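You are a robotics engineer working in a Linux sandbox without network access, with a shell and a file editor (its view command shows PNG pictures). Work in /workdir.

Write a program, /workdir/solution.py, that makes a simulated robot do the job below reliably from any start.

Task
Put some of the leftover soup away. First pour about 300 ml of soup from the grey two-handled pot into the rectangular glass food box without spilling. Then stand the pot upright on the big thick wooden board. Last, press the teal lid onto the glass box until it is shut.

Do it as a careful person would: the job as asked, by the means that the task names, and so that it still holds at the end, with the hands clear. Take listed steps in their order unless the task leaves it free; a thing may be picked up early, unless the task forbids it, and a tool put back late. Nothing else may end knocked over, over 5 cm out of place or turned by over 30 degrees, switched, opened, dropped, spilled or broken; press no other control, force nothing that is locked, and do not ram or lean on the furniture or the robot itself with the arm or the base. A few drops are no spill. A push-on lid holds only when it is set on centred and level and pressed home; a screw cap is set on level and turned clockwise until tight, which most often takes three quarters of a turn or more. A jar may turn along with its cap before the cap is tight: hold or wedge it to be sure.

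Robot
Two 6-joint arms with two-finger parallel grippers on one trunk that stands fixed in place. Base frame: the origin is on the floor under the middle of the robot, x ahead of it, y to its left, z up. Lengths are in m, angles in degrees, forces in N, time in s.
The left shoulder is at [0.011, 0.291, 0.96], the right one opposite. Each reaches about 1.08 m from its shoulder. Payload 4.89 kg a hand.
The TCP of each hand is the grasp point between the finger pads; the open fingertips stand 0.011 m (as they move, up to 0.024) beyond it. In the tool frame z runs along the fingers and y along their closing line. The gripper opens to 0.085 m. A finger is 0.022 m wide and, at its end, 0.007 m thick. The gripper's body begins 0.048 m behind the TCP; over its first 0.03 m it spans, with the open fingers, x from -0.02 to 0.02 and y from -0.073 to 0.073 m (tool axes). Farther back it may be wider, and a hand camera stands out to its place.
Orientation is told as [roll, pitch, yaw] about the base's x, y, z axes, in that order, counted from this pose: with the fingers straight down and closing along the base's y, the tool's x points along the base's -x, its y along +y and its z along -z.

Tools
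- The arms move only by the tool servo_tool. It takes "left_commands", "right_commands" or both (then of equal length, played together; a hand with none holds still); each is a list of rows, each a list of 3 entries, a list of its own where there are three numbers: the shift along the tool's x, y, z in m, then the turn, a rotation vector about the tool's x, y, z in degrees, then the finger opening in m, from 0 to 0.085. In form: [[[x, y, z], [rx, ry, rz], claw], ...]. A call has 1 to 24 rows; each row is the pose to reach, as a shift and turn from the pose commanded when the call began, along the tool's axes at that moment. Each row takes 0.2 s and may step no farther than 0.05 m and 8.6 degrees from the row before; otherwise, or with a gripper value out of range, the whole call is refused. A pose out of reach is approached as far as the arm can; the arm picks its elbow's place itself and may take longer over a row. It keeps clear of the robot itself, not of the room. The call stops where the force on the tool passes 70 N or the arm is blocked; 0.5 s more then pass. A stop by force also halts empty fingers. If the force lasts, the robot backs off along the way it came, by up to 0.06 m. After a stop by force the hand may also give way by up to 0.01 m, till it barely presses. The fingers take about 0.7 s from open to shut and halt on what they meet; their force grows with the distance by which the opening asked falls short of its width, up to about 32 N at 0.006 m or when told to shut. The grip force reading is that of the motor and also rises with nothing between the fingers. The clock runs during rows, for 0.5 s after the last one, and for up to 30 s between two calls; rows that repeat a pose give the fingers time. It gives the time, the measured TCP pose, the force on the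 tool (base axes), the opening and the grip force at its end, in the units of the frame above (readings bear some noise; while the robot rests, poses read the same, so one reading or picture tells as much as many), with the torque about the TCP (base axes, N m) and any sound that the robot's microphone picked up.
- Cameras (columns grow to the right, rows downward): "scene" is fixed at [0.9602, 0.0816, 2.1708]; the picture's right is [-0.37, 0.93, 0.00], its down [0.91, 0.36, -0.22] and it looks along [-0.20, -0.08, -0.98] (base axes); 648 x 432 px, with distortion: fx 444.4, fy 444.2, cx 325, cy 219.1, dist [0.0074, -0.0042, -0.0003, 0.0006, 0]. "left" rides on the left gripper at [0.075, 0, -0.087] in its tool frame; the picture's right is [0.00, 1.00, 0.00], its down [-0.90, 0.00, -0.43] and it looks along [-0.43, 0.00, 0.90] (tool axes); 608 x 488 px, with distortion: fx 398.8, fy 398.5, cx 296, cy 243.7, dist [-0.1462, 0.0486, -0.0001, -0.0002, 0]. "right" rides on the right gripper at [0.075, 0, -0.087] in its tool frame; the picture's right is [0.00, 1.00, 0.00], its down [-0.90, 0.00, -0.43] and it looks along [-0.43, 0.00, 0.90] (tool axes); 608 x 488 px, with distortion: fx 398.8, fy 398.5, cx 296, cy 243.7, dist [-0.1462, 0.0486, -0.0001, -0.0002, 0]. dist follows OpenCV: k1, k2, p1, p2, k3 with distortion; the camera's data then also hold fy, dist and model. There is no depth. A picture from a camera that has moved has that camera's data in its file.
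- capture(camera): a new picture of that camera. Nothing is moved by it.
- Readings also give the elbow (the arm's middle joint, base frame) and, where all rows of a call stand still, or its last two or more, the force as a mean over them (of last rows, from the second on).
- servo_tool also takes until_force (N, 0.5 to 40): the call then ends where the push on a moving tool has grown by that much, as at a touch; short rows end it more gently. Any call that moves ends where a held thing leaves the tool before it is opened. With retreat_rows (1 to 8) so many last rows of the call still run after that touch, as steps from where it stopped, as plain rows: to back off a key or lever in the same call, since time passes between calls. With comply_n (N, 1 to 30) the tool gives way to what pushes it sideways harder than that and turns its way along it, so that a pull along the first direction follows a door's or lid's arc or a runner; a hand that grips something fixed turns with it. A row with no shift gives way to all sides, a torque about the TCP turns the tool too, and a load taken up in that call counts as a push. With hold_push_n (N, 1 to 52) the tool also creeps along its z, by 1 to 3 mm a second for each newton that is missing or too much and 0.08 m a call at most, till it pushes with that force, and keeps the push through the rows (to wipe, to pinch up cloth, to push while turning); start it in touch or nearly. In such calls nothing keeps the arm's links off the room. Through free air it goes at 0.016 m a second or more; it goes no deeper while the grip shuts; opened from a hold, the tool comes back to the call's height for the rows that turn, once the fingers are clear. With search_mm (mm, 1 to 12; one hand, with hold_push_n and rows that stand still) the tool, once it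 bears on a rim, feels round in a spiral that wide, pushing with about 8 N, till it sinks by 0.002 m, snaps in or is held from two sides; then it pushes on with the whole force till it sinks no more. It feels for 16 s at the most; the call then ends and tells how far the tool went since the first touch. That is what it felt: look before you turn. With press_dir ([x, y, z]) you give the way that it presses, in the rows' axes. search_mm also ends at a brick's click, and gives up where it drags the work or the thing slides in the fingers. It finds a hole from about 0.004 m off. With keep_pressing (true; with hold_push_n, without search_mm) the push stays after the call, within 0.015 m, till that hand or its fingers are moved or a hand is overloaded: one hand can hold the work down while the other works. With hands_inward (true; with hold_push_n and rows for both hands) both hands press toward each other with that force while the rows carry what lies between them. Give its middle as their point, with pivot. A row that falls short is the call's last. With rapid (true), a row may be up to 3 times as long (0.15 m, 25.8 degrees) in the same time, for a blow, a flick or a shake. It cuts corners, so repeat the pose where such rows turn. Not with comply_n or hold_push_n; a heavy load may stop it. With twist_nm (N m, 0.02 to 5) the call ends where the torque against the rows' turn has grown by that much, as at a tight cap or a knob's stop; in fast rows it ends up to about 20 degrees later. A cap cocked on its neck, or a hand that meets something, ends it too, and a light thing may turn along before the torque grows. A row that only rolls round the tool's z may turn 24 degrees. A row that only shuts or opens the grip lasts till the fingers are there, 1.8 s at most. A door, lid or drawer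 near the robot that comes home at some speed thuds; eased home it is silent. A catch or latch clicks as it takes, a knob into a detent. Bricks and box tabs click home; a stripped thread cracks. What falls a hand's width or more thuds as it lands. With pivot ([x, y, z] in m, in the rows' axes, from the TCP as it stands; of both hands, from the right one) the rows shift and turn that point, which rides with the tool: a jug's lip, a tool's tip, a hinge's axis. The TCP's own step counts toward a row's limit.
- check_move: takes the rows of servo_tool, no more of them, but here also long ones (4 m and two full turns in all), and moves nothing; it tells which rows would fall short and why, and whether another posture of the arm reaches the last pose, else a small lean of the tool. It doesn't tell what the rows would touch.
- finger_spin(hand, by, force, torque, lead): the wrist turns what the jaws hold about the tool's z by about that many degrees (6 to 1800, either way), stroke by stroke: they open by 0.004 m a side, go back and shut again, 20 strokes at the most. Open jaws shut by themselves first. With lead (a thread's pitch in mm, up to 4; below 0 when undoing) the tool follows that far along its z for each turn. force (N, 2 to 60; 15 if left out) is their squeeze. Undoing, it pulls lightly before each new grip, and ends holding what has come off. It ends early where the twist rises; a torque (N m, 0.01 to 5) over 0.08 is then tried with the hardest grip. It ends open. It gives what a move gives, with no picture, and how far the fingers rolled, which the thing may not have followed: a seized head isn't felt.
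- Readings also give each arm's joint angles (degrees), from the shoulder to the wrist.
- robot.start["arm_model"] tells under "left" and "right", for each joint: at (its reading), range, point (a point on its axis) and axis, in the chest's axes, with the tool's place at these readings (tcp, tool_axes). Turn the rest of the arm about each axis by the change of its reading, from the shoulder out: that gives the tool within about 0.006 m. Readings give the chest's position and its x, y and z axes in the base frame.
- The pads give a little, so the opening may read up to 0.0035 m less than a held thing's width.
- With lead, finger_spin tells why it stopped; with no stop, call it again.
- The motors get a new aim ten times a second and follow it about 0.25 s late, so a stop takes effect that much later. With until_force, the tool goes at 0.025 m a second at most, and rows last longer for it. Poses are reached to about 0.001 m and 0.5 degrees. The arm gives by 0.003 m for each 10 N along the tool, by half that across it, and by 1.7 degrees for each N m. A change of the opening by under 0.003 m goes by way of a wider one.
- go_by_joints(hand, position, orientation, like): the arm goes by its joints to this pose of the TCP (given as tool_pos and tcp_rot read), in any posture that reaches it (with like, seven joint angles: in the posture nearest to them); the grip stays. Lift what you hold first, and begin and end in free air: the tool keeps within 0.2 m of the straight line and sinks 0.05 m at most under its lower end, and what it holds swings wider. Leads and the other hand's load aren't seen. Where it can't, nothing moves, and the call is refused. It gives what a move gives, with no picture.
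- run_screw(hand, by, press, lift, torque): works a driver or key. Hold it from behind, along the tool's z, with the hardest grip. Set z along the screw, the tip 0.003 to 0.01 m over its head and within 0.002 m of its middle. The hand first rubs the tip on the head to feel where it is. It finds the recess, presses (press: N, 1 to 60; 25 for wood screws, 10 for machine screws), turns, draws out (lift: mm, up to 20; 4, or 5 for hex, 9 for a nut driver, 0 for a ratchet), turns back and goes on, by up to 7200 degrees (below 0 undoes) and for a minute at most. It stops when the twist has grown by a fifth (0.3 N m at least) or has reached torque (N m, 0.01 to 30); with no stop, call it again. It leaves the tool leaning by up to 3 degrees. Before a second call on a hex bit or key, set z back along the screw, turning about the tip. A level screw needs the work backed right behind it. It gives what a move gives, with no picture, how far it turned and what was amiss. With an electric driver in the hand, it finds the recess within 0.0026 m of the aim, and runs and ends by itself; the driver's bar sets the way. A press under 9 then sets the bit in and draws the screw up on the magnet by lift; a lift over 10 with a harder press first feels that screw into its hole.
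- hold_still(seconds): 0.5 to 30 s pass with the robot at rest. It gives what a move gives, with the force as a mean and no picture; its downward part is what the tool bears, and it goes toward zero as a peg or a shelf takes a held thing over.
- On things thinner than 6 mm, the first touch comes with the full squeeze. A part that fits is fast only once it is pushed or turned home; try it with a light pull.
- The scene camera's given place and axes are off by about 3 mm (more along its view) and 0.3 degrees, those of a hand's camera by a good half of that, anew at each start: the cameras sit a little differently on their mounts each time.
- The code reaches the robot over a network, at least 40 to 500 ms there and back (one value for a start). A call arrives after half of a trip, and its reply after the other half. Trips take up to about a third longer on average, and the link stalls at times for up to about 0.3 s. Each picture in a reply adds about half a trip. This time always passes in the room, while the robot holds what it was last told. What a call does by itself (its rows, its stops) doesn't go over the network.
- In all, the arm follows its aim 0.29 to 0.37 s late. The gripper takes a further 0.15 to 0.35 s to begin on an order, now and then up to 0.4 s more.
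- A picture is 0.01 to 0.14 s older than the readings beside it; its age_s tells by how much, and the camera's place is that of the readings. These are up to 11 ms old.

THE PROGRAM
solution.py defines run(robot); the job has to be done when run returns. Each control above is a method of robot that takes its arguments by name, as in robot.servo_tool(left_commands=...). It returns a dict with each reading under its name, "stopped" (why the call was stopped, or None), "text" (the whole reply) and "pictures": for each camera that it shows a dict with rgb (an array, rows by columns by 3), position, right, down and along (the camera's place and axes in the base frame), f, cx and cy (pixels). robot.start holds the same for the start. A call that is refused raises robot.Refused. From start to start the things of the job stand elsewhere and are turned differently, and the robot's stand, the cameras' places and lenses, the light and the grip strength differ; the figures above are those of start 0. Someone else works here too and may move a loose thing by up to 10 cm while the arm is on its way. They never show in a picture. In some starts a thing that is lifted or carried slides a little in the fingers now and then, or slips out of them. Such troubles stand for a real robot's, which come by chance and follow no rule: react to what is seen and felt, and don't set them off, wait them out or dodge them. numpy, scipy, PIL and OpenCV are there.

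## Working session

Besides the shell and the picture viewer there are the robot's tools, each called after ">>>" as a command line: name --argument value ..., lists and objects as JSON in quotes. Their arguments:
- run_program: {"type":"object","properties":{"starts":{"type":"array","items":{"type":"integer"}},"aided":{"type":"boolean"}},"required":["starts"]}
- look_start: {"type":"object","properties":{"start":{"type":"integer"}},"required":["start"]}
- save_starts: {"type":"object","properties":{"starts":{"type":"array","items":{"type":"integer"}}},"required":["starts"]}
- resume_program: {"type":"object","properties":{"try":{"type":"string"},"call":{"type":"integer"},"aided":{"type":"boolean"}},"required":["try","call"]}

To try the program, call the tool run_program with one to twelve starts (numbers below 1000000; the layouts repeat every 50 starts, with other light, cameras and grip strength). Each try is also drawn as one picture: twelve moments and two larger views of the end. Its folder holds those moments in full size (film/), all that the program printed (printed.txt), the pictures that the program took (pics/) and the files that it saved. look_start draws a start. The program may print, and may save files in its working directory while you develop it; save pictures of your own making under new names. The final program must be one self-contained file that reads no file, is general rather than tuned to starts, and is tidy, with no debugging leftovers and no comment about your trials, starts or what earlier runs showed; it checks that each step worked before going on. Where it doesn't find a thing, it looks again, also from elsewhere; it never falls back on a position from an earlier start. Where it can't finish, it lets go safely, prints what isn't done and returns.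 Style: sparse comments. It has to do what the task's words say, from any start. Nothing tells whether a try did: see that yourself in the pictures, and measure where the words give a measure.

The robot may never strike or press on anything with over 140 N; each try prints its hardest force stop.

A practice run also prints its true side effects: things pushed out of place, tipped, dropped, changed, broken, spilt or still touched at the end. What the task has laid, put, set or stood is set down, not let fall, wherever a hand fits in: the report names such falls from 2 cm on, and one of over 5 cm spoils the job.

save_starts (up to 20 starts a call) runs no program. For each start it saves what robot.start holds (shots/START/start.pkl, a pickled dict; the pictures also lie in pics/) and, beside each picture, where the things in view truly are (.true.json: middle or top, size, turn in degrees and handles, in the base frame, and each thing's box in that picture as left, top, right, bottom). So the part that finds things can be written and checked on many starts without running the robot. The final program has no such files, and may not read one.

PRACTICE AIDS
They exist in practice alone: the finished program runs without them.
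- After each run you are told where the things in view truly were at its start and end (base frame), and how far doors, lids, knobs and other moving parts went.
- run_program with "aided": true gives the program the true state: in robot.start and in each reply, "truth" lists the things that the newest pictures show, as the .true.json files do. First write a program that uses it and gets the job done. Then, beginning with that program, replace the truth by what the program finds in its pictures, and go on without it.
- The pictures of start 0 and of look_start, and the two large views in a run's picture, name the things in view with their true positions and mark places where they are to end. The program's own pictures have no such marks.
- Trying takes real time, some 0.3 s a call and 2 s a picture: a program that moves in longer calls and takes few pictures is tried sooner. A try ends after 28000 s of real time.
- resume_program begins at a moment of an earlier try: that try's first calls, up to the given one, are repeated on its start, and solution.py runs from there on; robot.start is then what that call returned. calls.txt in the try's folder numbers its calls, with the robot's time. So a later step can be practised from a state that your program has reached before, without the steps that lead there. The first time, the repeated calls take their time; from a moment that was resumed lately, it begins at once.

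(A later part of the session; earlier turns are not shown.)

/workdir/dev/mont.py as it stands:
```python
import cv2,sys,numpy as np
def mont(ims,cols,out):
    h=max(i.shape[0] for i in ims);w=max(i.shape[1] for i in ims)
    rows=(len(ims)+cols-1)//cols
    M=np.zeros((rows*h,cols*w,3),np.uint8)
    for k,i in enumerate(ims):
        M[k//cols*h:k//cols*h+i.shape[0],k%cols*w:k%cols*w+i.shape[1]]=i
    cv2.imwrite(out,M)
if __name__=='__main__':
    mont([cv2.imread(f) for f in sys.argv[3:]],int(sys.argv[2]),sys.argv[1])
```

```bash
cd /workdir && cat src/e_eyes.py src/f_pot.py
```

```text
# ---------------------------------------------------------------- looking

SAFE_Z = 1.16
PARKED = {hand: pose([0.40, 0.36 * SIDE[hand], 1.27], FINGERS_DOWN) for hand in HANDS}
SURVEY = {hand: shift(0.57, 0.25 * SIDE[hand], 1.35) @ turn(Y, -5) @ pose([0, 0, 0], FINGERS_DOWN) for hand in HANDS}


class Eyes:
    def __init__(self, robot, arms):
        self.robot, self.arms = robot, arms
        self.correction = {camera: np.zeros(3) for camera in HANDS + ("scene",)}

    def look(self, *cameras):
        return [View(self.robot.capture(camera=camera)["pictures"][camera], self.correction[camera]) for camera in cameras]

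    def park(self, *hands):
        for hand in hands:
            low = SAFE_Z - self.arms.aim[hand][2, 3]
            if low > 0:
                self.arms.rise(hand, low)
            if differs(self.arms.aim[hand], PARKED[hand], 0.01, 3) or self.arms.is_flipped(hand):
                if not self.arms.travel(hand, PARKED[hand]):
                    raise Failure(f"the {hand} arm finds no way back")

    def go(self, hand, goal, flipped=False):
        """Take an empty hand through free air, by way of its parking place where there is no direct way."""
        if self.arms.travel(hand, goal, flipped):
            return True
        self.park(hand)
        return self.arms.travel(hand, goal, flipped)

    def point(self, hand, target, distance=0.36):
        """Bring a hand's camera to where it sees the target, clear of the other arm."""
        other = self.arms.posture(HANDS[hand == "left"]).line()
        for T in view_poses(hand, target, distance, SAFE_Z):
            if np.linalg.norm(Posture(hand, T).line()[:, None] - other, axis=-1).min() > 0.17:
                self.arms.opening[hand] = FULLY_OPEN
                return self.go(hand, T)
        return False

    def find(self, shape, views=(), near=None):
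        """Use the views at hand, then look again from elsewhere."""
        T = spot(views, shape, near) if views else None
        targets = [np.array([x, y, COUNTER_Z]) for x in (0.72, 0.9) for y in (0.25, -0.1, -0.45)]
        if near is not None:
            targets.insert(0, near[:3, 3])
        for target in targets:
            for hand in HANDS[::1 if target[1] > 0 else -1]:
                if T is None:
                    self.park(HANDS[hand == "left"])
                    self.point(hand, target, 0.45)
                    views = self.look(hand, "scene")
                    T = spot(views, shape, near) if near is not None else None
                    T = spot(views, shape) if T is None else T
        if T is None:
            raise Failure(f"the {shape.name} is nowhere to be seen")
        return T

    def align_scene(self, scene, shape, T):
        """The hand cameras are the more exact ones: shift the scene camera till it agrees with them on this thing."""
        seen, contrast = refine([scene], shape, T, (0.025, 0.012, 0.004))
        if contrast[0] > shape.least and not differs(seen, T, 0.03, 4):
            self.correction["scene"] = scene.eye - scene.picture["position"] + T[:3, 3] - seen[:3, 3]


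# ---------------------------------------------------------------- the pot

SOUP_WEIGHT = 3.0
HANDLE_OPENING = 0.03
HELD_HANDLE = (0.006, 0.02)


class PotWork:
    def __init__(self, arms, eyes):
        self.arms, self.eyes = arms, eyes
        self.pot = self.box = self.board = self.edge = self.home = self.grips = self.full_weight = None
        self.poured = 0.0

    def box_shape(self):
        return FILLED_BOX if self.poured > 1 else EMPTY_BOX

    def survey(self):
        arms, eyes = self.arms, self.eyes
        for hand in HANDS:
            arms.opening[hand] = FULLY_OPEN
            eyes.go(hand, SURVEY[hand])
        *close, scene = eyes.look(*HANDS, "scene")
        self.edge = np.median([counter_edge(view, -0.25, 0.3) for view in close + [scene]])
        self.pot = facing_ahead(eyes.find(POT, close))
        eyes.align_scene(scene, POT, self.pot)
        views = close + [View(scene.picture, eyes.correction["scene"])]
        self.box = eyes.find(self.box_shape(), views)
        self.board = eyes.find(BOARD, views)

    def is_still_there(self, cameras):
        seen = spot(self.eyes.look(*cameras), POT, self.pot)
        return seen is not None and not differs(seen, self.pot, 0.007, 4)

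    def holds_handle(self, hand):
        return HELD_HANDLE[0] < self.arms.width(hand) < HELD_HANDLE[1]

    def take(self):
        """Get both handles in the fingers, turning the pot on the counter first where they are out of reach."""
        failed = np.zeros(len(HANDLE_GRIPS))
        for attempt in range(10):
            self.survey()
            solids = [box_solid(self.box), board_solid(self.board)]
            later = np.array([min(plan_pour(grips, self.box)[1], plan_stand(grips, self.board)[1]) for grips in HANDLE_GRIPS])
            now = np.array([pick_room(grips, self.pot, solids) for grips in HANDLE_GRIPS])
            rooms = np.minimum(now, 0.015) + np.minimum(later - 0.01, 0) - min(later.max() - 0.01, 0) - 0.004 * failed
            if rooms.max() < (0.008 if attempt < 2 else 0.002):
                self.drag(*plan_drag(self.pot, solids, self.edge, later)[1:3])
                failed[:] = 0
            elif self.grasp(HANDLE_GRIPS[rooms.argmax()]):
                return
            else:
                failed[rooms.argmax()] += 1
        raise Failure("the pot's handles could not be grasped")

    def drag(self, hand, path):
        arms = self.arms
        self.eyes.park(HANDS[hand == "left"])
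        arms.opening[hand] = HANDLE_OPENING
        if not self.eyes.go(hand, shift(z=DRAG_LIFT) @ path[0]):
            return
        arms.move({hand: shift(z=0.06) @ path[0]})
        if self.is_still_there((hand, "scene")) and arms.move({hand: path[0]}, step=0.01, until_force=8):
            arms.set_fingers([hand], 0.0)
            if self.holds_handle(hand):
                arms.follow({hand: [blend(A, B, s) for A, B in zip(path, path[1:]) for s in (0.5, 1.0)]})
            arms.set_fingers([hand], HANDLE_OPENING)
        arms.move_by([hand], 0.04 * Z, step=0.015)
        arms.rise(hand, 0.11)

    def hands_at(self, pot, grips, back=0.0):
        return {hand: pot @ grips[hand] @ shift(z=-back) for hand in HANDS}

    def grasp(self, grips):
        arms = self.arms
        arms.opening.update(dict.fromkeys(HANDS, HANDLE_OPENING))
        if not all(arms.travel(hand, T) for hand, T in self.hands_at(shift(z=PICK_LIFT) @ self.pot, grips, BACK_OFF).items()):
            return False
        if not (arms.move(self.hands_at(self.pot, grips, BACK_OFF), step=0.03) and self.is_still_there(HANDS + ("scene",))):
            for hand in HANDS:
                arms.rise(hand, PICK_LIFT)
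            return False
        if arms.move(self.hands_at(self.pot, grips), step=0.01, until_force=8):
            arms.set_fingers(HANDS, 0.0)
            if all(map(self.holds_handle, HANDS)):
                self.grips, self.home = grips, self.pot
                return True
        self.let_go()
        return False

    def let_go(self):
        arms = self.arms
        arms.set_fingers(HANDS, HANDLE_OPENING)
        self.grips = None
        for hand in HANDS:
            arms.move({hand: arms.aim[hand] @ shift(z=-BACK_OFF)}, step=0.015)
            arms.rise(hand, 0.11)

    def with_pot(self, work):
        """Do the work with the pot in both hands. After a mishap, set it down and take it anew."""
        for _ in range(3):
            try:
                if self.grips is None:
                    self.take()
                    self.carry_to(raised(self.pot, CARRY_Z), step=0.015)
                return work()
            except Mishap as mishap:
                print("Trouble:", mishap)
                self.put_back()
        raise Failure("the pot could not be carried")

    def put_back(self):
        if self.grips is None:
            return
        held = sum(map(self.holds_handle, HANDS))
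        if held == 2:
            with contextlib.suppress(Mishap):
                self.carry_to(flat(*self.pot[:2, 3], self.pot[2, 3], yaw_of(self.pot)))
                self.carry_to(raised(self.home, self.pot[2, 3]))
        if held:
            self.set_down()
        self.let_go()

    def carry(self, pots):
        arrived = self.arms.follow({hand: [pot @ self.grips[hand] for pot in pots] for hand in HANDS})
        self.pot = pots[-1] if arrived else self.arms.aim["left"] @ np.linalg.inv(self.grips["left"])
        if not all(map(self.holds_handle, HANDS)):
            raise Mishap("a handle of the pot slipped out")
        if not arrived:
            raise Mishap("the arms were stopped while they carried the pot")

    def carry_to(self, goal, step=0.03, angle=3.0):
        distance, degrees = apart(self.pot, goal)
        self.carry(eased(self.pot, goal, max(step, distance / 15.2), max(angle, degrees / 15.2)))

    def carry_over_board(self):
        """Gives the pose in which the pot is to stand there."""
        goal = plan_stand(self.grips, self.board)[0]
        halfway = blend(self.pot, goal, 0.5)
        self.carry_to(raised(halfway, max(halfway[2, 3], self.pot[2, 3])))
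        self.carry_to(shift(z=0.025) @ goal)
        return goal

    def weight(self, seconds):
        return -sum(self.arms.feel(seconds).values())[2]

    def hover_over_box(self):
        """Bring the pot to the box. Unless the box shows in its place under it, look for it with the pot aside."""
        eyes, shape, confirmed = self.eyes, self.box_shape(), False
        for _ in range(4):
            heading = plan_pour(self.grips, self.box)[0]
            self.carry_to(pouring(self.box, heading, 0))
            if self.full_weight is None:
                self.full_weight = np.mean([self.weight(30) for _ in range(2)])
            seen = spot(eyes.look(*HANDS, "scene"), shape, self.box, np.sum)
            if confirmed or seen is not None and not differs(seen, self.box, 0.012, 12):
                return heading
            halfway = raised(blend(self.pot, plan_stand(self.grips, self.board)[0], 0.5), CARRY_Z)
            self.carry_over_board()
            views = eyes.look("scene")
            seen = spot(views, shape, self.box)
            seen = spot(views, shape) if seen is None else seen
            self.carry_to(halfway)
            if seen is None:
                raise Mishap("the glass box is out of sight")
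            confirmed = not differs(seen, self.box, 0.012, 12)
            self.box = self.box if confirmed else seen
        raise Failure("the glass box doesn't stay in its place")

    def tilt(self, heading, start, end, speed):
        count = int(np.ceil(abs(end - start) / speed * np.pi / 2)) + 1
        shares = (1 - np.cos(np.pi * np.arange(1, count + 1) / count)) / 2
        self.carry([pouring(self.box, heading, start + s * (end - start)) for s in shares])
        return end

    def pour(self):
        """Tip the pot step by step and weigh what has left it."""
        for _ in range(3):
            heading = self.hover_over_box()
            angle = self.tilt(heading, 0, 36, 2.5)
            while self.poured < SOUP_WEIGHT - 0.08 and angle < 80:
                missing = SOUP_WEIGHT - self.poured
                angle = self.tilt(heading, angle, angle + np.clip(4.2 * missing, 0.6, 6), 0.8)
                self.weight(3)
                self.poured = self.full_weight - self.weight(5 if missing > 2.6 else 25)
            self.tilt(heading, angle, 0, 4.5)
            self.poured = self.full_weight - self.weight(30)
            if self.poured > SOUP_WEIGHT - 0.3:
                return
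        raise Failure("too little soup came out")

    def stand_on_board(self):
        eyes = self.eyes
        for _ in range(4):
            goal = self.carry_over_board()
            seen = spot(eyes.look("scene"), BOARD, self.board)
            if seen is None or board_solid(seen).beside(goal[:3, 3]) < board_solid(self.board).beside(goal[:3, 3]) + 0.025:
                break
            self.board = seen
        self.set_down()
        self.let_go()
        eyes.park(*HANDS)
        standing = eyes.find(POT, eyes.look("scene"), self.pot)
        if self.pot[2, 3] < COUNTER_Z + HANDLE_HEIGHT + 0.01 or board_solid(self.board).beside(standing[:3, 3]) > -0.07:
            raise Mishap("the pot doesn't stand on the board")

    def set_down(self):
        """Lower to the touch, then let each hand give way till it feels nothing, so that the pot settles on a slope too."""
        arms = self.arms
        arms.move_by(HANDS, (COUNTER_Z + HANDLE_HEIGHT - self.pot[2, 3]) * Z, step=0.006, until_force=5)
        for _ in range(30):
            forces = arms.feel(0.6)
            if max(map(np.linalg.norm, forces.values())) < 2.5:
                break
            goals = {}
            for hand, force in forces.items():
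                twist = Rotation.from_rotvec(np.clip(arms.reading[hand + "_wrist_torque"], -1, 1) * 0.7, degrees=True)
                goals[hand] = pose(arms.aim[hand][:3, 3] + 0.0002 * np.clip(force, -15, 15), twist.as_matrix() @ arms.aim[hand][:3, :3])
            arms.move(goals)
        self.pot = shift(z=np.mean([arms.aim[hand][2, 3] for hand in HANDS]) - self.pot[2, 3]) @ self.pot
```

```bash
cd /workdir && cat src/g_lid.py src/h_run.py; cat dev/dbg.py dev/dry.py
```

```text
# ---------------------------------------------------------------- the lid

LID_OPENING = 0.03
HELD_LID = (0.005, 0.016)
LID_DROOP = 0.003
OPEN_FINGERTIP = 0.011


class LidWork:
    def __init__(self, arms, eyes):
        self.arms, self.eyes = arms, eyes
        self.box = self.edge = self.lid = self.grip = self.picked_flipped = None

    def shut(self, box, edge):
        self.box, self.edge, failed = box, edge, []
        for _ in range(8):
            if self.survey():
                if differs(self.lid, shift(z=0.002) @ self.box, 0.004, 2.5):
                    self.slide(self.box)
                if self.press():
                    return
                continue
            room, grip, flipped = plan_pick(self.lid, self.box, self.edge, failed)
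            if room < 0.003:
                self.slide(plan_slide(self.lid, self.box, self.edge))
            elif not (self.pick(grip, flipped) and self.lay()):
                self.put_back()
                failed.append(grip)
        raise Failure("the lid could not be shut")

    def survey(self):
        """Find the lid and tell whether it lies on the box. A covered box stays where it was last seen."""
        eyes = self.eyes
        eyes.park("right")
        eyes.point("left", self.box[:3, 3])
        views = eyes.look("left")
        on_box, contrast = search(views, LID, shift(z=0.002) @ self.box, 0.08)
        if contrast[0] > LID.least and contrast[0] > search(views, LID, raised(self.box, COUNTER_Z + LID_HALF_THICK), 0.12)[1][0]:
            self.lid = like_turned(on_box, self.box)
            return True
        self.box = eyes.find(FILLED_BOX, views, self.box)
        scene = eyes.look("scene")
        self.lid = eyes.find(LID, views + scene)
        eyes.point("left", self.lid[:3, 3])
        views = eyes.look("left")
        self.lid = facing_ahead(eyes.find(LID, views, self.lid))
        eyes.align_scene(scene[0], LID, self.lid)
        edge = counter_edge(views[0], self.lid[1, 3] - 0.2, self.lid[1, 3] + 0.2)
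        if abs(edge - self.edge) < 0.01:
            self.edge = edge
        return False

    def holds_lid(self):
        return self.grip is not None and HELD_LID[0] < self.arms.width("left") < HELD_LID[1]

    def sags(self, view):
        """The hand camera sees a well held lid edge on, and nothing teal just under it."""
        under = self.arms.pose("left") @ np.linalg.inv(self.grip) @ shift(-0.08) @ turn(Y, 10) @ shift(0.08)
        points = place(under, LID.top[LID.top[:, 0] > 0] * [0.9, 0.9, 0])
        return np.nan_to_num(view.sample(view.cues["teal"], points)).mean() > 0.2

    def pick(self, grip, flipped):
        arms = self.arms
        before = shift(-0.035) @ self.lid @ grip
        arms.opening["left"] = LID_OPENING
        if not self.eyes.go("left", shift(z=LID_LIFT + 0.05) @ before, flipped):
            return False
        if arms.move({"left": before}):
            seen = spot(self.eyes.look("scene"), LID, self.lid)
            if seen is None or not differs(seen, self.lid, 0.009, 5):
                arms.move({"left": self.lid @ grip}, step=0.01, until_force=6)
                arms.set_fingers(["left"], 0.0)
                self.grip, self.picked_flipped = grip, flipped
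                return self.holds_lid() and arms.move_by(["left"], LID_LIFT * Z, step=0.025) and self.holds_lid()
        arms.rise("left", LID_LIFT + 0.05)
        return False

    def put_back(self):
        """Lay a held lid where it came from, and get the hand away."""
        arms = self.arms
        if self.grip is None:
            return
        if self.holds_lid():
            arms.rise("left", max(COUNTER_Z + LID_LIFT - arms.aim["left"][2, 3], 0))
            if not arms.travel("left", shift(z=LID_LIFT) @ self.lid @ self.grip, self.picked_flipped):
                raise Failure("the left arm finds no way back with the lid")
            arms.move({"left": shift(z=0.01) @ self.lid @ self.grip}, step=0.015)
            arms.move({"left": self.lid @ self.grip}, step=0.004, until_force=5)
        self.grip = None
        arms.set_fingers(["left"], LID_OPENING)
        arms.move_by(["left"], -0.04 * X, step=0.01)
        arms.rise("left", LID_LIFT + 0.05)

    def hover_over_box(self):
        """Gives the box as the scene camera sees it, turned away from the hand, or None if the lid is badly held."""
        arms, eyes = self.arms, self.eyes
        for _ in range(3):
            seen = spot(eyes.look("scene"), FILLED_BOX, self.box)
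            if seen is not None and differs(seen, self.box, 0.012, 4):
                self.box = seen
            room, end, flipped = plan_lay(self.grip, self.box if seen is None else seen)
            if room < 0 or not arms.travel("left", lid_over(end, 0.006, 0.08) @ self.grip, flipped):
                break
            views = eyes.look("left")
            if not self.holds_lid() or self.sags(views[0]):
                break
            from_here = spot(views, FILLED_BOX, self.box)
            if from_here is None or not differs(from_here, self.box, 0.02, 10):
                return end
            arms.travel("left", shift(z=LID_LIFT) @ self.lid @ self.grip, self.picked_flipped)
        return None

    def lay(self):
        """Hook the far edge of the lid over the rim and draw the lower finger out. The scene camera has seen the
        box and now sees the held lid, so that its own error drops out."""
        arms = self.arms
        end = self.hover_over_box()
        if end is None or not arms.move({"left": lid_over(end, 0.006, 0.015) @ self.grip}, step=0.02):
            return False
        held = shift(z=-LID_DROOP) @ arms.pose("left") @ np.linalg.inv(self.grip)
        seen = spot(self.eyes.look("scene"), LID, held)
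        if not self.holds_lid() or seen is not None and differs(seen, held, 0.025, 15):
            return False
        grip = self.grip if seen is None else np.linalg.inv(shift(z=LID_DROOP) @ like_turned(seen, held)) @ arms.pose("left")
        arms.move({"left": lid_over(end, 0.006, 0.015) @ grip}, step=0.01)
        arms.move({"left": lid_over(end, 0.006, -0.001) @ grip}, step=0.004, until_force=4)
        arms.move_by(["left"], -0.006 * end[:3, 0], step=0.002, until_force=4)
        self.grip = None
        arms.set_fingers(["left"], 0.02)
        arms.move_by(["left"], -0.04 * end[:3, 0], step=0.006)
        arms.rise("left", 0.17)
        return True

    def touch(self, tool, opening):
        """Come down on the lid till the fingertips feel it."""
        arms = self.arms
        arms.opening["left"] = opening
        return (self.eyes.go("left", shift(z=0.12) @ tool) and arms.move({"left": shift(z=0.015) @ tool})
                and not arms.move({"left": shift(z=-0.012) @ tool}, step=0.003, until_force=3))

    def lift_off(self):
        self.arms.move_by(["left"], 0.05 * Z, step=0.02)
        self.arms.aim["left"] = self.arms.pose("left")
        self.arms.rise("left", 0.08)

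    def slide(self, goal):
        """Shift and turn the lid under two fingertips."""
        arms = self.arms
        start = raised(self.lid, self.lid[2, 3] + LID_HALF_THICK)
        goal = raised(like_turned(goal, start), start[2, 3])
        tool = plan_touch([start, goal], OPEN_FINGERTIP)
        if self.touch(start @ tool, FULLY_OPEN):
            onto = arms.aim["left"] @ np.linalg.inv(start @ tool)
            path = [onto @ T @ tool for T in eased(start, goal, 0.008, 3)]
            arms.follow({"left": path[:1] * 3 + path + path[-1:] * 2}, hold_push_n=4)
        self.lift_off()

    def press(self):
        """Press the middle of the lid till it snaps, feeling about for the seat if it doesn't at once."""
        arms = self.arms
        top = raised(self.box, self.box[2, 3] + LID_HALF_THICK)
        arms.sounds.clear()
        if self.touch(top @ plan_touch([top], FINGERTIP), 0.0):
            down = (arms.aim["left"][:3, :3].T @ -Z).tolist()
            for options in ({"hold_push_n": 35}, {"hold_push_n": 45, "search_mm": 8}):
                if not any("snap" in sound for sound in arms.sounds):
                    arms.follow({"left": [arms.aim["left"]] * 14}, press_dir=down, **options)
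        self.lift_off()
        return any("snap" in sound for sound in arms.sounds)


# ---------------------------------------------------------------- the job

def run(robot):
    arms = Arms(robot)
    eyes = Eyes(robot, arms)
    pot, lid = PotWork(arms, eyes), LidWork(arms, eyes)
    steps = [("pour the soup", lambda: pot.with_pot(pot.pour)),
             ("stand the pot on the board", lambda: pot.with_pot(pot.stand_on_board)),
             ("shut the box", lambda: lid.shut(pot.box, pot.edge))]
    try:
        while steps:
            steps[0][1]()
            steps.pop(0)
        print(f"Done, with about {pot.poured / SOUP_WEIGHT * 300:.0f} ml in the box.")
    except (Failure, robot.Refused) as reason:
        print(f"Not done: {', '.join(name for name, _ in steps)} ({reason}).")
    for tidy in (pot.put_back, lid.put_back, lambda: eyes.park("left"), lambda: eyes.park("right")):
        with contextlib.suppress(Failure, robot.Refused):
            tidy()


# ---- development logging (never part of the final file)
import pickle as _pk, time as _tm
_log = open("log.txt", "w"); _S = {"truth": {}, "n": 0, "t": 0, "robot": None}
def L(*a): print("%6.1f" % _S["t"], *a, file=_log, flush=True)
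def _p(T): return "None" if T is None else "(%.4f %.4f %.4f %.1f)" % (*T[:3, 3], yaw_of(T))
_NAMES = {"pot": "enamel pot", "glass box": "glass food box", "lid": "box lid", "board": "pastry board"}
def _err(shape, T):
    t = _S["truth"].get(_NAMES[shape.name])
    if t is None or T is None: return ""
    return "err %.1f %.1f %.1f" % (*(1000 * (T[:2, 3] - t["centre"][:2])), (yaw_of(T) + 90 * (shape.name == "pot") - t["yaw"] + 90) % 180 - 90)
class _Proxy:
    def __init__(s, r): s.r = r; s.start = r.start; s.Refused = r.Refused; s.seen(r.start)
    def seen(s, r):
        for t in r.get("truth") or []:
            o = _S["truth"].get(t["name"])
            if t["name"] in _NAMES.values() and (o is None or o["centre"] != t["centre"] or abs((o["yaw"] - t["yaw"] + 180) % 360 - 180) > 0 or o["tilt"] != t["tilt"]):
                L("   TRUTH", t["name"], t["centre"], t["yaw"], "tilt", t["tilt"], t["foot_top_z"])
            _S["truth"][t["name"]] = t
    def __getattr__(s, name):
        def call(**kw):
            _S["n"] += 1
            try: r = getattr(s.r, name)(**kw)
            except s.Refused as e: L("  REFUSED", name, str(e)[:150]); raise
            _S["t"] = r.get("clock", _S["t"])
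            if name == "capture":
                s.seen(r)
                _pk.dump({"pic": r["pictures"][kw["camera"]], "truth": _S["truth"]}, open("c%03d_%s.pkl" % (_S["n"], kw["camera"]), "wb"))
                return r
            hs = [h for h in HANDS if h + "_commands" in kw or kw.get("hand") == h or name == "hold_still"]
            odd = {k: v for k, v in r.items() if not k.startswith(("left_", "right_", "left joints", "right joints")) and k not in ("clock", "text", "pictures", "truth", "chest position", "chest axes", "arm_model") and v}
            L("  #%d" % _S["n"], name[:5], *["%s %s %s F%s M%s w%.4f/%.0f" % (h[0], r[h + "_tool_pos"], r[h + "_tcp_rot"], r.get(h + "_mean force", r[h + "_contact_force"]), r[h + "_wrist_torque"], r[h + "_grip_width"], r[h + "_grip_force"]) for h in hs], str(odd)[:300] if odd else "")
            return r
        return call
def _trace(cls, names):
    for n in names:
        def wrap(f, n=n):
            def g(self, *a, **k):
                L(">", n, *[("%.3f" % x if isinstance(x, float) else _p(x) if isinstance(x, np.ndarray) and x.shape == (4, 4) else x) for x in a if isinstance(x, (str, int, float)) or isinstance(x, np.ndarray) and x.shape == (4, 4)])
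                r = f(self, *a, **k)
                if r is not None: L("<", n, _p(r) if isinstance(r, np.ndarray) and r.shape == (4, 4) else str(r)[:100])
                return r
            return g
        if hasattr(cls, n): setattr(cls, n, wrap(getattr(cls, n)))
_trace(PotWork, "survey drag grasp let_go hover_over_box tilt pour stand_on_board set_down weight is_still_there put_back".split())
if "LidWork" in globals(): _trace(LidWork, [n for n, f in vars(LidWork).items() if type(f).__name__ == "function" and n[0] != "_" and not n.startswith("holds")])
_spot = spot
def spot(views, shape, near=None, pool=np.max):
    T = _spot(views, shape, near, pool)
    L("  spot", shape.name, _p(T), _err(shape, T), "" if T is None else np.round([v.match(shape, T[None], 0.004)[0][0] for v in views], 2))
    return T
_plan_drag = plan_drag
def plan_drag(*a):
    r = _plan_drag(*a); L("  plan_drag %.3f" % r[0], r[1], _p(a[0]), "->", _p(r[3]), np.round(a[3], 3)); return r
_run = run
def run(robot):
    t0 = _tm.time()
    try: _run(_Proxy(robot))
    except Exception:
        import traceback; L(traceback.format_exc()); raise
    finally: L("end, real %.0f s" % (_tm.time() - t0))


FILLED_BOX = EMPTY_BOX
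def _dry(self):
    self.full_weight = 31.5; self.hover_over_box()
PotWork.pour = _dry
```

```bash
cd /workdir && ls runs/018 runs/018/* | head -60; cat dev/lg.sh; cat dev/e14.py; echo ------; cat dev/e15.py; echo -----; cat dev/ov.py
```

```text
#!/bin/bash
# usage: lg.sh run_dir [from] [to]
sed -E "s/\{'stopped': \"stopped in row ([0-9]+) \((left|right) hand\): the force on the tool changed.*/STOPF \1/; s/M\[[^]]*\] //g" runs/$1/log.txt | sed -n "${2:-1},${3:-9999}p" | cut -c1-${W:-200}
exec(open('dev/ov.py').read())
import re
ims=[]
for s in (66,52,78,57):
    log=open(f'runs/018_start{s}/log.txt').read().split('\n')
    i=[k for k,l in enumerate(log) if '> shut' in l][0]
    n=[int(m.group(1)) for l in log[:i] for m in [re.search(r'#(\d+)',l)] if m][-1]
    fs=[f for f in sorted(glob.glob(f'runs/018_start{s}/c*_*.pkl')) if int(f.split('/c')[-1][:3])>n+1]
    L=[f for f in fs if 'left' in f];S=[f for f in fs if 'scene' in f]
    k=1 if s==66 else 0
    for f in (L[0],S[0],L[2+k],L[3+k]):
        v,t=load(f);b=t['glass food box'];T=flat(*b['centre'][:2],.979,b['yaw'])
        ims.append(crop(v,T[:3,3]-[0,0,.03],0.15,[(place(T,FILLED_BOX.top),(255,0,0)),(place(T,outline((0.083,0.056),4.8,-0.054)),(0,255,0))],n=380))
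mont(ims,4,'dev/m.png')
------
exec(open('dev/ov.py').read())
import re
R=[]
for f in sorted(glob.glob('runs/01[678]_start*/c*_*.pkl'))+[f'shots/{s}/start.pkl' for s in range(40)]:
    if 'shots' in f:
        v=View(pickle.load(open(f,'rb'))['pictures']['scene']);t=lay(int(f.split('/')[1]))
    else: v,t=load(f)
    p=t.get('enamel pot')
    if not p or p['tilt']>4 or p['centre'][2]>1.01: continue
    c=np.array([*p['centre'][:2],p['centre'][2]+0.008])
    pts=c+np.vstack([outline((r,r),2,count=24) for r in (0.02,0.04,0.06,0.08)])
    rgb=np.stack([v.sample(v.picture['rgb'][...,k].astype(np.float32),pts) for k in range(3)],-1)
    g=v.sample(v.greenness,pts);ok=np.isfinite(g)&(rgb[:,0]>150)&(rgb[:,2]>0.72*rgb[:,0])&(rgb[:,0]>rgb[:,1]*1.03)
    if ok.sum()>20 and np.isfinite(g).all(): R.append((np.median(g[ok]),f,ok.sum(),np.median(rgb[ok],0),v,c))
R.sort(key=lambda r:-r[0]);ims=[]
for r in R[:14]:
    print('%.2f'%r[0],r[1],r[2],r[3]);ims.append(crop(r[4],r[5],0.2,n=250))
mont(ims,7,'dev/m.png');print(len(R))
-----
import sys,glob; sys.path.insert(0,'dev')
exec(open('dev/tp.py').read().split("if __name__")[0])
from mont import mont
def crop(v,c,half=0.15,curves=(),cue=None,n=400):
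    uv=v.pixels(np.array(c)[None])[0];r=half*v.picture['f']/np.linalg.norm(v.eye-c);k=n/(2*r)
    M=np.array([[k,0,n/2-k*uv[0]],[0,k,n/2-k*uv[1]]])
    src=v.picture['rgb'][...,::-1] if cue is None else np.dstack([np.nan_to_num(v.cues[cue],nan=.5)*255]+2*[np.nan_to_num(v.cues[cue])*255]).astype(np.uint8)
    im=cv2.warpAffine(src,M,(n,n),flags=cv2.INTER_CUBIC)
    for c,col in curves:
        for p in v.pixels(c)[::2]:
            if np.isfinite(p).all(): cv2.circle(im,tuple(np.round(M@[*p,1]).astype(int)),1,col,-1)
    return im
def load(f):
    d=pickle.load(open(f,'rb'));return View(d['pic']),d['truth']ls: cannot access 'runs/018': No such file or directory
ls: cannot access 'runs/018/*': No such file or directory
```

```bash
cd /workdir && ls runs | tail -20; grep -n "> shut" runs/018_start78/log.txt; W=260 dev/lg.sh 018_start78 $(grep -n "> shut" runs/018_start78/log.txt | cut -d: -f1) | sed -n 30,110p
```

```text
016_start6
016_start7
016_start8
016_start9
017_start11
017_start12
017_start16
017_start17
017_start19
017_start20
017_start21
017_start25
017_start27
017_start28
017_start3
017_start33
018_start52
018_start57
018_start66
018_start78
153: 368.9 > shut (0.8560 0.2710 0.9790 170.2) 0.549
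 402.1   #110 servo l [0.7611, 0.2604, 1.0162] [85.3, 5.1, -69.0] F[0.3, -0.1, -0.4] w0.0089/31 
 404.4   #111 servo l [0.7616, 0.2604, 1.0009] [85.8, 5.0, -68.9] F[0.3, 0.6, 2.8] w0.0089/30 
 406.2   #112 servo l [0.7569, 0.2612, 1.0006] [85.9, 5.0, -68.9] F[1.4, 0.1, 2.2] w0.0089/31 
 407.7   #113 servo l [0.7565, 0.2612, 1.0009] [85.4, 5.2, -69.0] F[0.35, -0.87, 3.76] w0.0199/0 
 410.8   #114 servo l [0.716, 0.2669, 0.9994] [85.3, 5.3, -69.0] F[-0.3, 0.4, -0.2] w0.0199/0 
 412.8   #115 servo l [0.7152, 0.2677, 1.17] [85.2, 5.3, -69.0] F[-0.2, -0.1, -0.1] w0.0199/0 
 412.8 < lay True
 412.8 > survey
 418.1   #116 go_by l [0.7901, 0.284, 1.2289] [0.0, -7.5, -10.7] F[-0.5, -0.5, -0.5] w0.0199/0 
 418.1    TRUTH box lid [0.859, 0.269, 0.979] 170.0 tilt 0 [0.975, 0.984]
 418.1 < survey True
 418.1 > slide (0.8553 0.2723 0.9790 170.3)
 418.1 > touch (0.8580 0.2693 0.9968 -129.2) 0.085
 422.8   #118 servo l [0.8574, 0.2691, 1.116] [0.1, -9.9, 50.7] F[0.5, 0.3, 1.5] w0.0855/0 
 424.4   #119 servo l [0.8573, 0.2697, 1.0127] [0.1, -9.9, 50.7] F[-0.9, 0.8, 0.5] w0.0848/0 
 427.2   #120 servo l [0.8583, 0.2695, 0.9968] [0.1, -9.9, 50.7] F[0.4, -0.1, 2.3] w0.0852/0 STOPF 11
 427.2 < touch True
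 429.5   #121 servo l [0.8545, 0.2707, 0.9963] [-0.1, -10.0, 50.3] F[2.08, -0.75, 3.67] w0.0858/2 
 429.5 > lift_off
 431.2   #122 servo l [0.8552, 0.2702, 1.0449] [0.0, -10.0, 50.2] F[0.9, 0.5, 0.4] w0.0853/0 {'heard': 'snap'}
 432.6   #123 servo l [0.8534, 0.2674, 1.1255] [0.0, -10.0, 50.2] F[0.3, 0.0, 0.4] w0.0853/0 
 432.6 > press
 432.6 > touch (0.8526 0.2690 1.0076 -129.7) 0.000
 434.9   #124 servo l [0.8514, 0.2681, 1.1276] [0.0, -9.9, 50.4] F[1.3, -0.2, -0.4] w0.0000/25 
 436.5   #125 servo l [0.8504, 0.2699, 1.0218] [0.0, -10.0, 50.4] F[-0.6, -0.7, 0.2] w0.0000/25 
 439.1   #126 servo l [0.8526, 0.2691, 1.0095] [0.0, -9.9, 50.4] F[-0.3, -0.4, 1.2] w0.0000/21 STOPF 10
 439.1 < touch True
 442.8   #127 servo l [0.8521, 0.2693, 1.0087] [-0.7, -10.3, 50.6] F[-1.43, 0.68, 29.58] w0.0000/21 
 459.8   #128 servo l [0.8466, 0.2712, 1.0093] [-0.2, -9.7, 50.5] F[0.3, -0.15, 8.65] w0.0000/21 {'the left tool went since the first touch': [-0.0059, 0.0019, 0.0005]}
 459.8 > lift_off
 461.5   #129 servo l [0.8453, 0.2724, 1.057] [0.0, -9.9, 50.4] F[-0.2, -0.4, -0.2] w0.0000/25 
 462.9   #130 servo l [0.8448, 0.271, 1.1343] [0.0, -9.9, 50.4] F[0.5, 0.4, -0.6] w0.0000/25 
 462.9 < press False
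 462.9 > survey
 466.2   #131 servo l [0.7906, 0.2845, 1.2268] [0.1, -7.6, -10.4] F[0.0, 0.1, -0.3] w0.0852/0 
 466.2    TRUTH box lid [0.859, 0.27, 0.979] 170.0 tilt 0 [0.975, 0.984]
 466.2 < survey True
 466.2 > press
 466.2 > touch (0.8526 0.2690 1.0076 -129.7) 0.000
 470.8   #133 servo l [0.8533, 0.2695, 1.1264] [0.0, -10.0, 50.3] F[-0.1, 0.3, -0.4] w0.0000/25 
 472.5   #134 servo l [0.8523, 0.2692, 1.0216] [0.0, -10.0, 50.3] F[0.2, -1.0, -0.6] w0.0000/25 
 475.0   #135 servo l [0.8525, 0.2694, 1.0094] [-0.1, -10.0, 50.3] F[0.4, -0.2, 1.2] w0.0000/21 STOPF 9
 475.0 < touch True
 478.7   #136 servo l [0.8525, 0.2692, 1.0089] [-0.6, -10.2, 50.3] F[-4.65, 1.09, 29.76] w0.0000/21 
 495.8   #137 servo l [0.846, 0.2676, 1.0091] [-0.3, -10.1, 49.8] F[0.29, -0.1, 8.72] w0.0000/22 {'the left tool went since the first touch': [-0.0063, -0.0017, 0.0005]}
 495.8 > lift_off
 497.4   #138 servo l [0.8458, 0.2689, 1.0564] [0.0, -10.2, 49.8] F[-0.1, -0.7, 1.1] w0.0000/24 
 498.9   #139 servo l [0.8483, 0.2696, 1.1346] [0.0, -10.2, 49.8] F[-0.2, -0.2, 0.2] w0.0000/26 
 498.9 < press False
 498.9 > survey
 502.2   #140 servo l [0.7901, 0.2849, 1.2275] [-0.1, -7.5, -10.4] F[0.4, -1.2, -0.1] w0.0853/0 
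 502.2 < survey True
 502.2 > press
 502.2 > touch (0.8526 0.2690 1.0076 -129.7) 0.000
 506.9   #142 servo l [0.8522, 0.2705, 1.1259] [-0.1, -9.8, 50.4] F[0.1, 0.5, 0.3] w0.0000/24 
 508.5   #143 servo l [0.8536, 0.2689, 1.0203] [-0.1, -9.8, 50.4] F[0.3, 0.6, 0.4] w0.0000/26 
 511.0   #144 servo l [0.8516, 0.27, 1.0095] [-0.1, -9.8, 50.4] F[0.2, -0.2, -0.5] w0.0000/20 STOPF 9
 511.0 < touch True
 514.6   #145 servo l [0.8518, 0.2702, 1.0087] [-0.6, -10.0, 50.5] F[-5.04, 1.07, 29.64] w0.0000/22 
 531.7   #146 servo l [0.8454, 0.2688, 1.0093] [-0.4, -9.9, 49.9] F[0.22, -0.15, 8.69] w0.0000/21 {'the left tool went since the first touch': [-0.0062, -0.0014, 0.0006]}
 531.7 > lift_off
 533.3   #147 servo l [0.8458, 0.2685, 1.056] [-0.1, -10.1, 49.9] F[-0.8, 0.2, -0.2] w0.0000/25 
 534.8   #148 servo l [0.845, 0.2689, 1.135] [-0.1, -10.1, 49.9] F[-0.1, 0.6, 0.2] w0.0000/25 
 534.8 < press False
 534.8 > survey
 538.0   #149 servo l [0.7901, 0.2873, 1.2289] [0.1, -7.4, -10.3] F[-0.4, -0.1, 0.1] w0.0852/0 
 538.0 < survey True
 538.0 > press
 538.0 > touch (0.8526 0.2690 1.0076 -129.7) 0.000
 542.4   #151 servo l [0.8515, 0.2709, 1.1281] [0.2, -9.8, 50.5] F[0.5, -1.0, -0.2] w0.0000/24 
 544.1   #152 servo l [0.8515, 0.2704, 1.0254] [0.2, -9.8, 50.5] F[0.0, -0.2, 0.1] w0.0000/23 
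 546.6   #153 servo l [0.852, 0.2713, 1.0095] [0.2, -9.8, 50.5] F[1.1, -0.2, 0.7] w0.0000/20 STOPF 10
 546.6 < touch True
 550.3   #154 servo l [0.8519, 0.2712, 1.0089] [-0.5, -10.1, 50.6] F[-2.01, 1.17, 29.78] w0.0000/21 
 567.4   #155 servo l [0.851, 0.2648, 1.0091] [-0.2, -10.1, 50.6] F[0.16, 0.25, 8.6] w0.0000/21 {'the left tool went since the first touch': [-0.0008, -0.0065, 0.0004]}
 567.4 > lift_off
 569.0   #156 servo l [0.8499, 0.265, 1.0545] [0.2, -9.8, 50.5] F[-0.4, 0.1, -0.7] w0.0000/24 
 570.5   #157 servo l [0.8516, 0.2673, 1.1345] [0.2, -9.8, 50.5] F[1.0, -0.5, 0.0] w0.0000/24 
 570.5 < press False
 570.5 > survey
 573.8   #158 servo l [0.7894, 0.2848, 1.2297] [0.0, -7.6, -10.6] F[-0.7, -0.6, 0.4] w0.0853/0 
```

```bash
cd /workdir && ls runs/018_start78 | grep -v pkl; cat runs/018_start78/printed.txt; for s in 66 52 57; do echo == $s; W=200 dev/lg.sh 018_start$s $(grep -n "> press" runs/018_start$s/log.txt | head -1 | cut -d: -f1) | head -14; done; grep -n "heard" runs/01[678]*/log.txt | sed -E 's/F\[/ F[/' | awk '{print $1,$3,$4,$NF}' | sort | uniq -c | sort -rn | awk '{print $NF}' | sort | uniq -c
```

```text
calls.txt
film
film.png
log.txt
pics
printed.txt
solution.py
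Not done: shut the box (the lid could not be shut).
== 66
 414.3 > press
 414.3 > touch (0.9309 0.2296 1.0066 172.5) 0.000
 421.1   #120 servo l [0.9242, 0.2292, 1.1333] [4.6, -19.0, -18.4] F[0.1, -0.4, -0.4] w0.0000/35 
 422.9   #121 servo l [0.9306, 0.2301, 1.1264] [0.0, -20.0, -7.6] F[0.8, 0.9, 0.5] w0.0000/36 
 424.4   #122 servo l [0.9322, 0.2307, 1.0219] [0.0, -20.0, -7.7] F[-0.9, -0.3, 0.8] w0.0000/35 
 427.0   #123 servo l [0.9298, 0.2292, 1.0105] [0.0, -20.0, -7.6] F[1.0, -0.5, 0.3] w0.0000/35 STOPF 10
 427.0 < touch True
 430.5   #124 servo l [0.9295, 0.229, 1.0084] [0.0, -21.1, -7.7] F[-1.51, -1.28, 29.27] w0.0000/35 {'heard': 'snap'}
 430.5 > lift_off
 432.1   #125 servo l [0.9292, 0.2298, 1.0365] [0.0, -20.0, -7.7] F[0.1, 0.1, 0.3] w0.0000/35 
 433.4   #126 servo l [0.9283, 0.2302, 1.1171] [0.0, -20.0, -7.7] F[0.0, 1.0, 0.1] w0.0000/36 
 433.4 < press True
 433.4 > put_back
 433.4 > put_back
== 52
 418.8 > press
 418.8 > touch (0.7000 0.1868 1.0080 -109.2) 0.000
 425.0   #109 servo l [0.6997, 0.1864, 1.1282] [0.1, 0.0, 70.5] F[-0.5, -0.2, 0.7] w0.0000/16 
 426.8   #110 servo l [0.7, 0.1861, 1.025] [0.1, 0.0, 70.5] F[-0.6, -0.1, -0.5] w0.0000/16 
 429.7   #111 servo l [0.6998, 0.1868, 1.008] [0.1, 0.0, 70.5] F[0.0, 0.2, 0.8] w0.0000/12 STOPF 10
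 429.7 < touch True
 433.5   #112 servo l [0.6992, 0.1872, 1.0061] [-0.5, -0.2, 70.5] F[-4.32, 1.75, 29.94] w0.0000/12 {'heard': 'snap'}
 433.5 > lift_off
 435.3   #113 servo l [0.6989, 0.1868, 1.0382] [0.1, 0.0, 70.5] F[-0.3, -0.9, -0.3] w0.0000/16 
 436.9   #114 servo l [0.699, 0.1863, 1.1197] [0.0, 0.0, 70.5] F[1.0, -0.8, 0.0] w0.0000/16 
 436.9 < press True
 436.9 > put_back
 436.9 > put_back
 438.3   #115 servo l [0.6987, 0.1865, 1.1596] [0.1, 0.0, 70.5] F[-0.2, 0.0, -1.1] w0.0000/15 
== 57
 399.5 > press
 399.5 > touch (0.7195 0.1650 1.0080 -87.4) 0.000
 406.2   #113 servo l [0.72, 0.1652, 1.1276] [0.2, 0.1, 92.4] F[-0.7, 0.1, 0.8] w0.0000/28 
 408.0   #114 servo l [0.7198, 0.1643, 1.023] [0.3, 0.1, 92.4] F[-0.8, -0.2, 0.2] w0.0000/28 
 410.7   #115 servo l [0.719, 0.1649, 1.0081] [0.2, 0.1, 92.4] F[-0.1, -0.6, 1.3] w0.0000/24 STOPF 10
 410.7 < touch True
 414.4   #116 servo l [0.7187, 0.165, 1.0061] [-0.4, 0.1, 92.4] F[-4.81, 1.67, 29.86] w0.0000/25 {'heard': 'snap'}
 414.4 > lift_off
 416.0   #117 servo l [0.7195, 0.1647, 1.0386] [0.0, 0.1, 92.4] F[0.1, 0.1, 0.4] w0.0000/28 
 417.4   #118 servo l [0.7204, 0.1654, 1.1189] [0.0, 0.1, 92.4] F[0.4, -0.9, -0.2] w0.0000/27 
 417.4 < press True
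 417.4 > put_back
 417.4 > put_back
 418.6   #119 servo l [0.72, 0.1662, 1.1606] [0.0, 0.1, 92.4] F[0.5, -0.9, 0.0] w0.0000/28 
     21 'snap'}
      1 N'}
      2 f
      1 held
```

```bash
cd /workdir && for s in 78 66 52 57; do echo == $s; W=200 dev/lg.sh 018_start$s $(grep -n "> shut" runs/018_start$s/log.txt | head -1 | cut -d: -f1) | grep -E "spot|TRUTH|survey|>" | head -24; done
```

```text
== 78
 368.9 > shut (0.8560 0.2710 0.9790 170.2) 0.549
 368.9 > survey
 372.8   spot glass box (0.8553 0.2723 0.9790 170.3) err -3.7 2.3 0.3 [0.63]
 372.8   spot lid (0.6175 0.3483 0.9250 1.5) err -2.5 -1.7 1.5 [0.08 0.59]
 377.4   spot lid (0.6198 0.3518 0.9250 179.9) err -0.2 1.8 -0.1 [0.66]
 377.4 < survey False
 377.4 > pick (-0.1036 -0.0250 0.0000 120.0) True
 386.0   spot lid (0.6198 0.3518 0.9250 -0.1) err -0.2 1.8 -0.1 [0.61]
 394.0 > lay
 394.0 > hover_over_box
 394.0    TRUTH box lid [0.62, 0.349, 1.063] -180.0 tilt 2 [1.055, 1.071]
 394.0   spot glass box (0.8580 0.2710 0.9790 -9.4) err -1.0 1.0 0.6 [0.72]
 397.3    TRUTH box lid [0.863, 0.267, 1.065] 171.0 tilt 9 [1.044, 1.085]
 397.3 > sags
 397.3   spot glass box (0.8578 0.2700 0.9790 -9.3) err -1.2 0.0 0.7 [0.61]
 400.1    TRUTH box lid [0.863, 0.268, 1.001] 171.0 tilt 9 [0.98, 1.021]
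 400.1   spot lid (0.8610 0.2710 1.0019 169.7) err -2.0 3.0 -1.3 [0.57]
 412.8 > survey
 418.1    TRUTH box lid [0.859, 0.269, 0.979] 170.0 tilt 0 [0.975, 0.984]
 418.1 < survey True
 418.1 > slide (0.8553 0.2723 0.9790 170.3)
 418.1 > touch (0.8580 0.2693 0.9968 -129.2) 0.085
 429.5 > lift_off
 432.6 > press
== 66
 354.6 > shut (0.9388 0.2248 0.9790 82.0) 0.550
 354.6 > survey
 362.3   spot glass box (0.9390 0.2285 0.9790 82.5) err 0.0 2.5 -0.5 [0.67]
 362.3   spot lid None  
 371.3   spot lid (0.6160 0.3995 0.9250 -0.0) err -4.0 -0.5 0.0 [0.51 0.29]
 374.4   spot lid (0.6180 0.3990 0.9250 -180.0) err -2.0 -1.0 0.0 [0.8]
 374.4 < survey False
 374.4 > pick (-0.1006 0.0410 0.0000 -145.0) False
 381.9   spot lid (0.6178 0.4018 0.9250 -180.0) err -2.2 1.8 0.0 [0.67]
 389.2 > lay
 389.2 > hover_over_box
 389.2    TRUTH box lid [0.619, 0.401, 1.059] 180.0 tilt 1 [1.053, 1.065]
 389.2   spot glass box (0.9380 0.2238 0.9790 82.2) err -1.0 -2.2 -0.8 [0.62]
 393.9    TRUTH box lid [0.936, 0.23, 1.067] -97.0 tilt 8 [1.048, 1.087]
 393.9 > sags
 393.9   spot glass box (0.9403 0.2278 0.9790 82.5) err 1.3 1.8 -0.5 [0.39]
 396.5    TRUTH box lid [0.937, 0.229, 1.003] -97.0 tilt 8 [0.983, 1.022]
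 396.5   spot lid (0.9354 0.2278 1.0024 83.2) err -1.6 -1.2 0.2 [0.57]
 408.6 > survey
 414.3    TRUTH box lid [0.939, 0.226, 0.979] -97.0 tilt 0 [0.975, 0.984]
 414.3 < survey True
 414.3 > press
 414.3 > touch (0.9309 0.2296 1.0066 172.5) 0.000
 430.5 > lift_off
== 52
 368.5 > shut (0.6993 0.1883 0.9790 -169.4) 0.550
 368.5 > survey
 372.6   spot glass box (0.7000 0.1868 0.9790 -169.2) err 1.0 1.8 -0.2 [0.71]
 372.6   spot lid (0.6190 0.4028 0.9250 179.3) err -1.0 2.8 -0.7 [0.37 0.59]
 378.0   spot lid (0.6218 0.4015 0.9250 0.1) err 1.8 1.5 0.1 [0.66]
 378.0 < survey False
 378.0 > pick (-0.1016 0.0383 0.0000 -140.0) False
 386.5   spot lid (0.6218 0.4015 0.9250 0.1) err 1.8 1.5 0.1 [0.64]
 394.7 > lay
 394.7 > hover_over_box
 394.7    TRUTH box lid [0.618, 0.4, 1.06] 180.0 tilt 1 [1.054, 1.066]
 394.7   spot glass box (0.7020 0.1865 0.9790 -169.4) err 3.0 1.5 -0.4 [0.78]
 398.0    TRUTH box lid [0.705, 0.186, 1.068] -169.0 tilt 8 [1.049, 1.086]
 398.0 > sags
 398.0   spot glass box (0.6940 0.1863 0.9790 -169.2) err -5.0 1.3 -0.2 [0.43]
 401.2    TRUTH box lid [0.705, 0.188, 1.003] -169.0 tilt 8 [0.984, 1.022]
 401.2   spot lid (0.7070 0.1893 1.0023 -169.2) err 2.0 1.3 -0.2 [0.56]
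 415.0 > survey
 418.8    TRUTH box lid [0.699, 0.185, 0.979] -169.0 tilt 0 [0.975, 0.984]
 418.8 < survey True
 418.8 > press
 418.8 > touch (0.7000 0.1868 1.0080 -109.2) 0.000
 433.5 > lift_off
 436.9 > put_back
== 57
 350.8 > shut (0.7200 0.1658 0.9790 92.3) 0.550
 350.8 > survey
 354.6   spot glass box (0.7195 0.1650 0.9790 92.6) err -0.5 -2.0 -0.4 [0.65]
 354.6   spot lid (0.6178 0.3985 0.9250 -1.0) err -2.2 -1.5 -1.0 [0.32 0.35]
 359.4   spot lid (0.6210 0.3978 0.9250 179.6) err 1.0 -2.2 -0.4 [0.67]
 359.4 < survey False
 359.4 > pick (-0.1033 -0.0287 0.0000 125.0) True
 367.9   spot lid (0.6223 0.3960 0.9250 0.4) err 2.3 -4.0 0.4 [0.58]
 375.4 > lay
 375.4 > hover_over_box
 375.4    TRUTH box lid [0.62, 0.398, 1.063] -180.0 tilt 2 [1.054, 1.071]
 375.4   spot glass box (0.7238 0.1625 0.9790 92.9) err 3.8 -4.5 -0.1 [0.76]
 380.6    TRUTH box lid [0.726, 0.157, 1.066] 93.0 tilt 8 [1.046, 1.086]
 380.6 > sags
 380.6   spot glass box (0.7183 0.1763 0.9790 93.2) err -1.7 9.3 0.2 [0.55]
 383.5    TRUTH box lid [0.726, 0.157, 1.001] 93.0 tilt 8 [0.981, 1.021]
 383.5   spot lid (0.7283 0.1548 1.0016 93.6) err 2.3 -2.2 0.6 [0.57]
 396.5 > survey
 399.5    TRUTH box lid [0.72, 0.167, 0.979] 92.0 tilt 0 [0.975, 0.984]
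 399.5 < survey True
 399.5 > press
 399.5 > touch (0.7195 0.1650 1.0080 -87.4) 0.000
 414.4 > lift_off
 417.4 > put_back
```

```bash
cd /workdir && python3 dev/e14.py 2>&1 | tail -3; cat dev/tp.py | head -40
```

```text
import json,pickle,time,sys
exec(''.join(open('src/'+f).read() for f in ('a_geom.py','b_vision.py','c_arms.py','d_plan.py')))
def lay(s): return {x['name']:x for x in json.load(open(f'shots/{s}/pics/000_scene.true.json'))['things']}
def world(s):
    L=lay(s);p,b,d=L['enamel pot'],L['glass food box'],L['pastry board']
    v=View(pickle.load(open(f'shots/{s}/start.pkl','rb'))['pictures']['scene'])
    return facing_ahead(flat(*p['centre'][:2],1.008,p['yaw']-90)),flat(*b['centre'][:2],.979,b['yaw']),flat(*d['centre'][:2],.945,d['yaw']),round(counter_edge(v,-.2,.6)*20)/20
if __name__=='__main__':
  for s in range(40):
    pot,box,board,edge=world(s);t0=time.time()
    so=[box_solid(box),board_solid(board)]
    P=[plan_pour(g,box) for g in HANDLE_GRIPS];S=[plan_stand(g,board) for g in HANDLE_GRIPS]
    later=[min(p[1],q[1]) for p,q in zip(P,S)]
    now=[float(pick_room(g,pot,so)) for g in HANDLE_GRIPS]
    t1=time.time();w,h,tools,res=plan_drag(pot,so,edge,later)
    print('%2d'%s,'pour',*['%3.0f'%(1000*p[1]) for p in P],'h',P[0][0],'| stand',*['%3.0f'%(-1000*board_solid(board).beside(p[0][:3,3])) for p in S],'| now %4.0f'%(1000*max(now)),'| drag %3.0f'%(1000*w),h[0],np.round(100*(res[:2,3]-pot[:2,3])),'%3.0f>%3.0f'%(yaw_of(pot),yaw_of(res)),*['%3.0f'%(1000*pick_room(g,res,so)) for g in HANDLE_GRIPS],'%.1f %.1f'%(t1-t0,time.time()-t1))
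```

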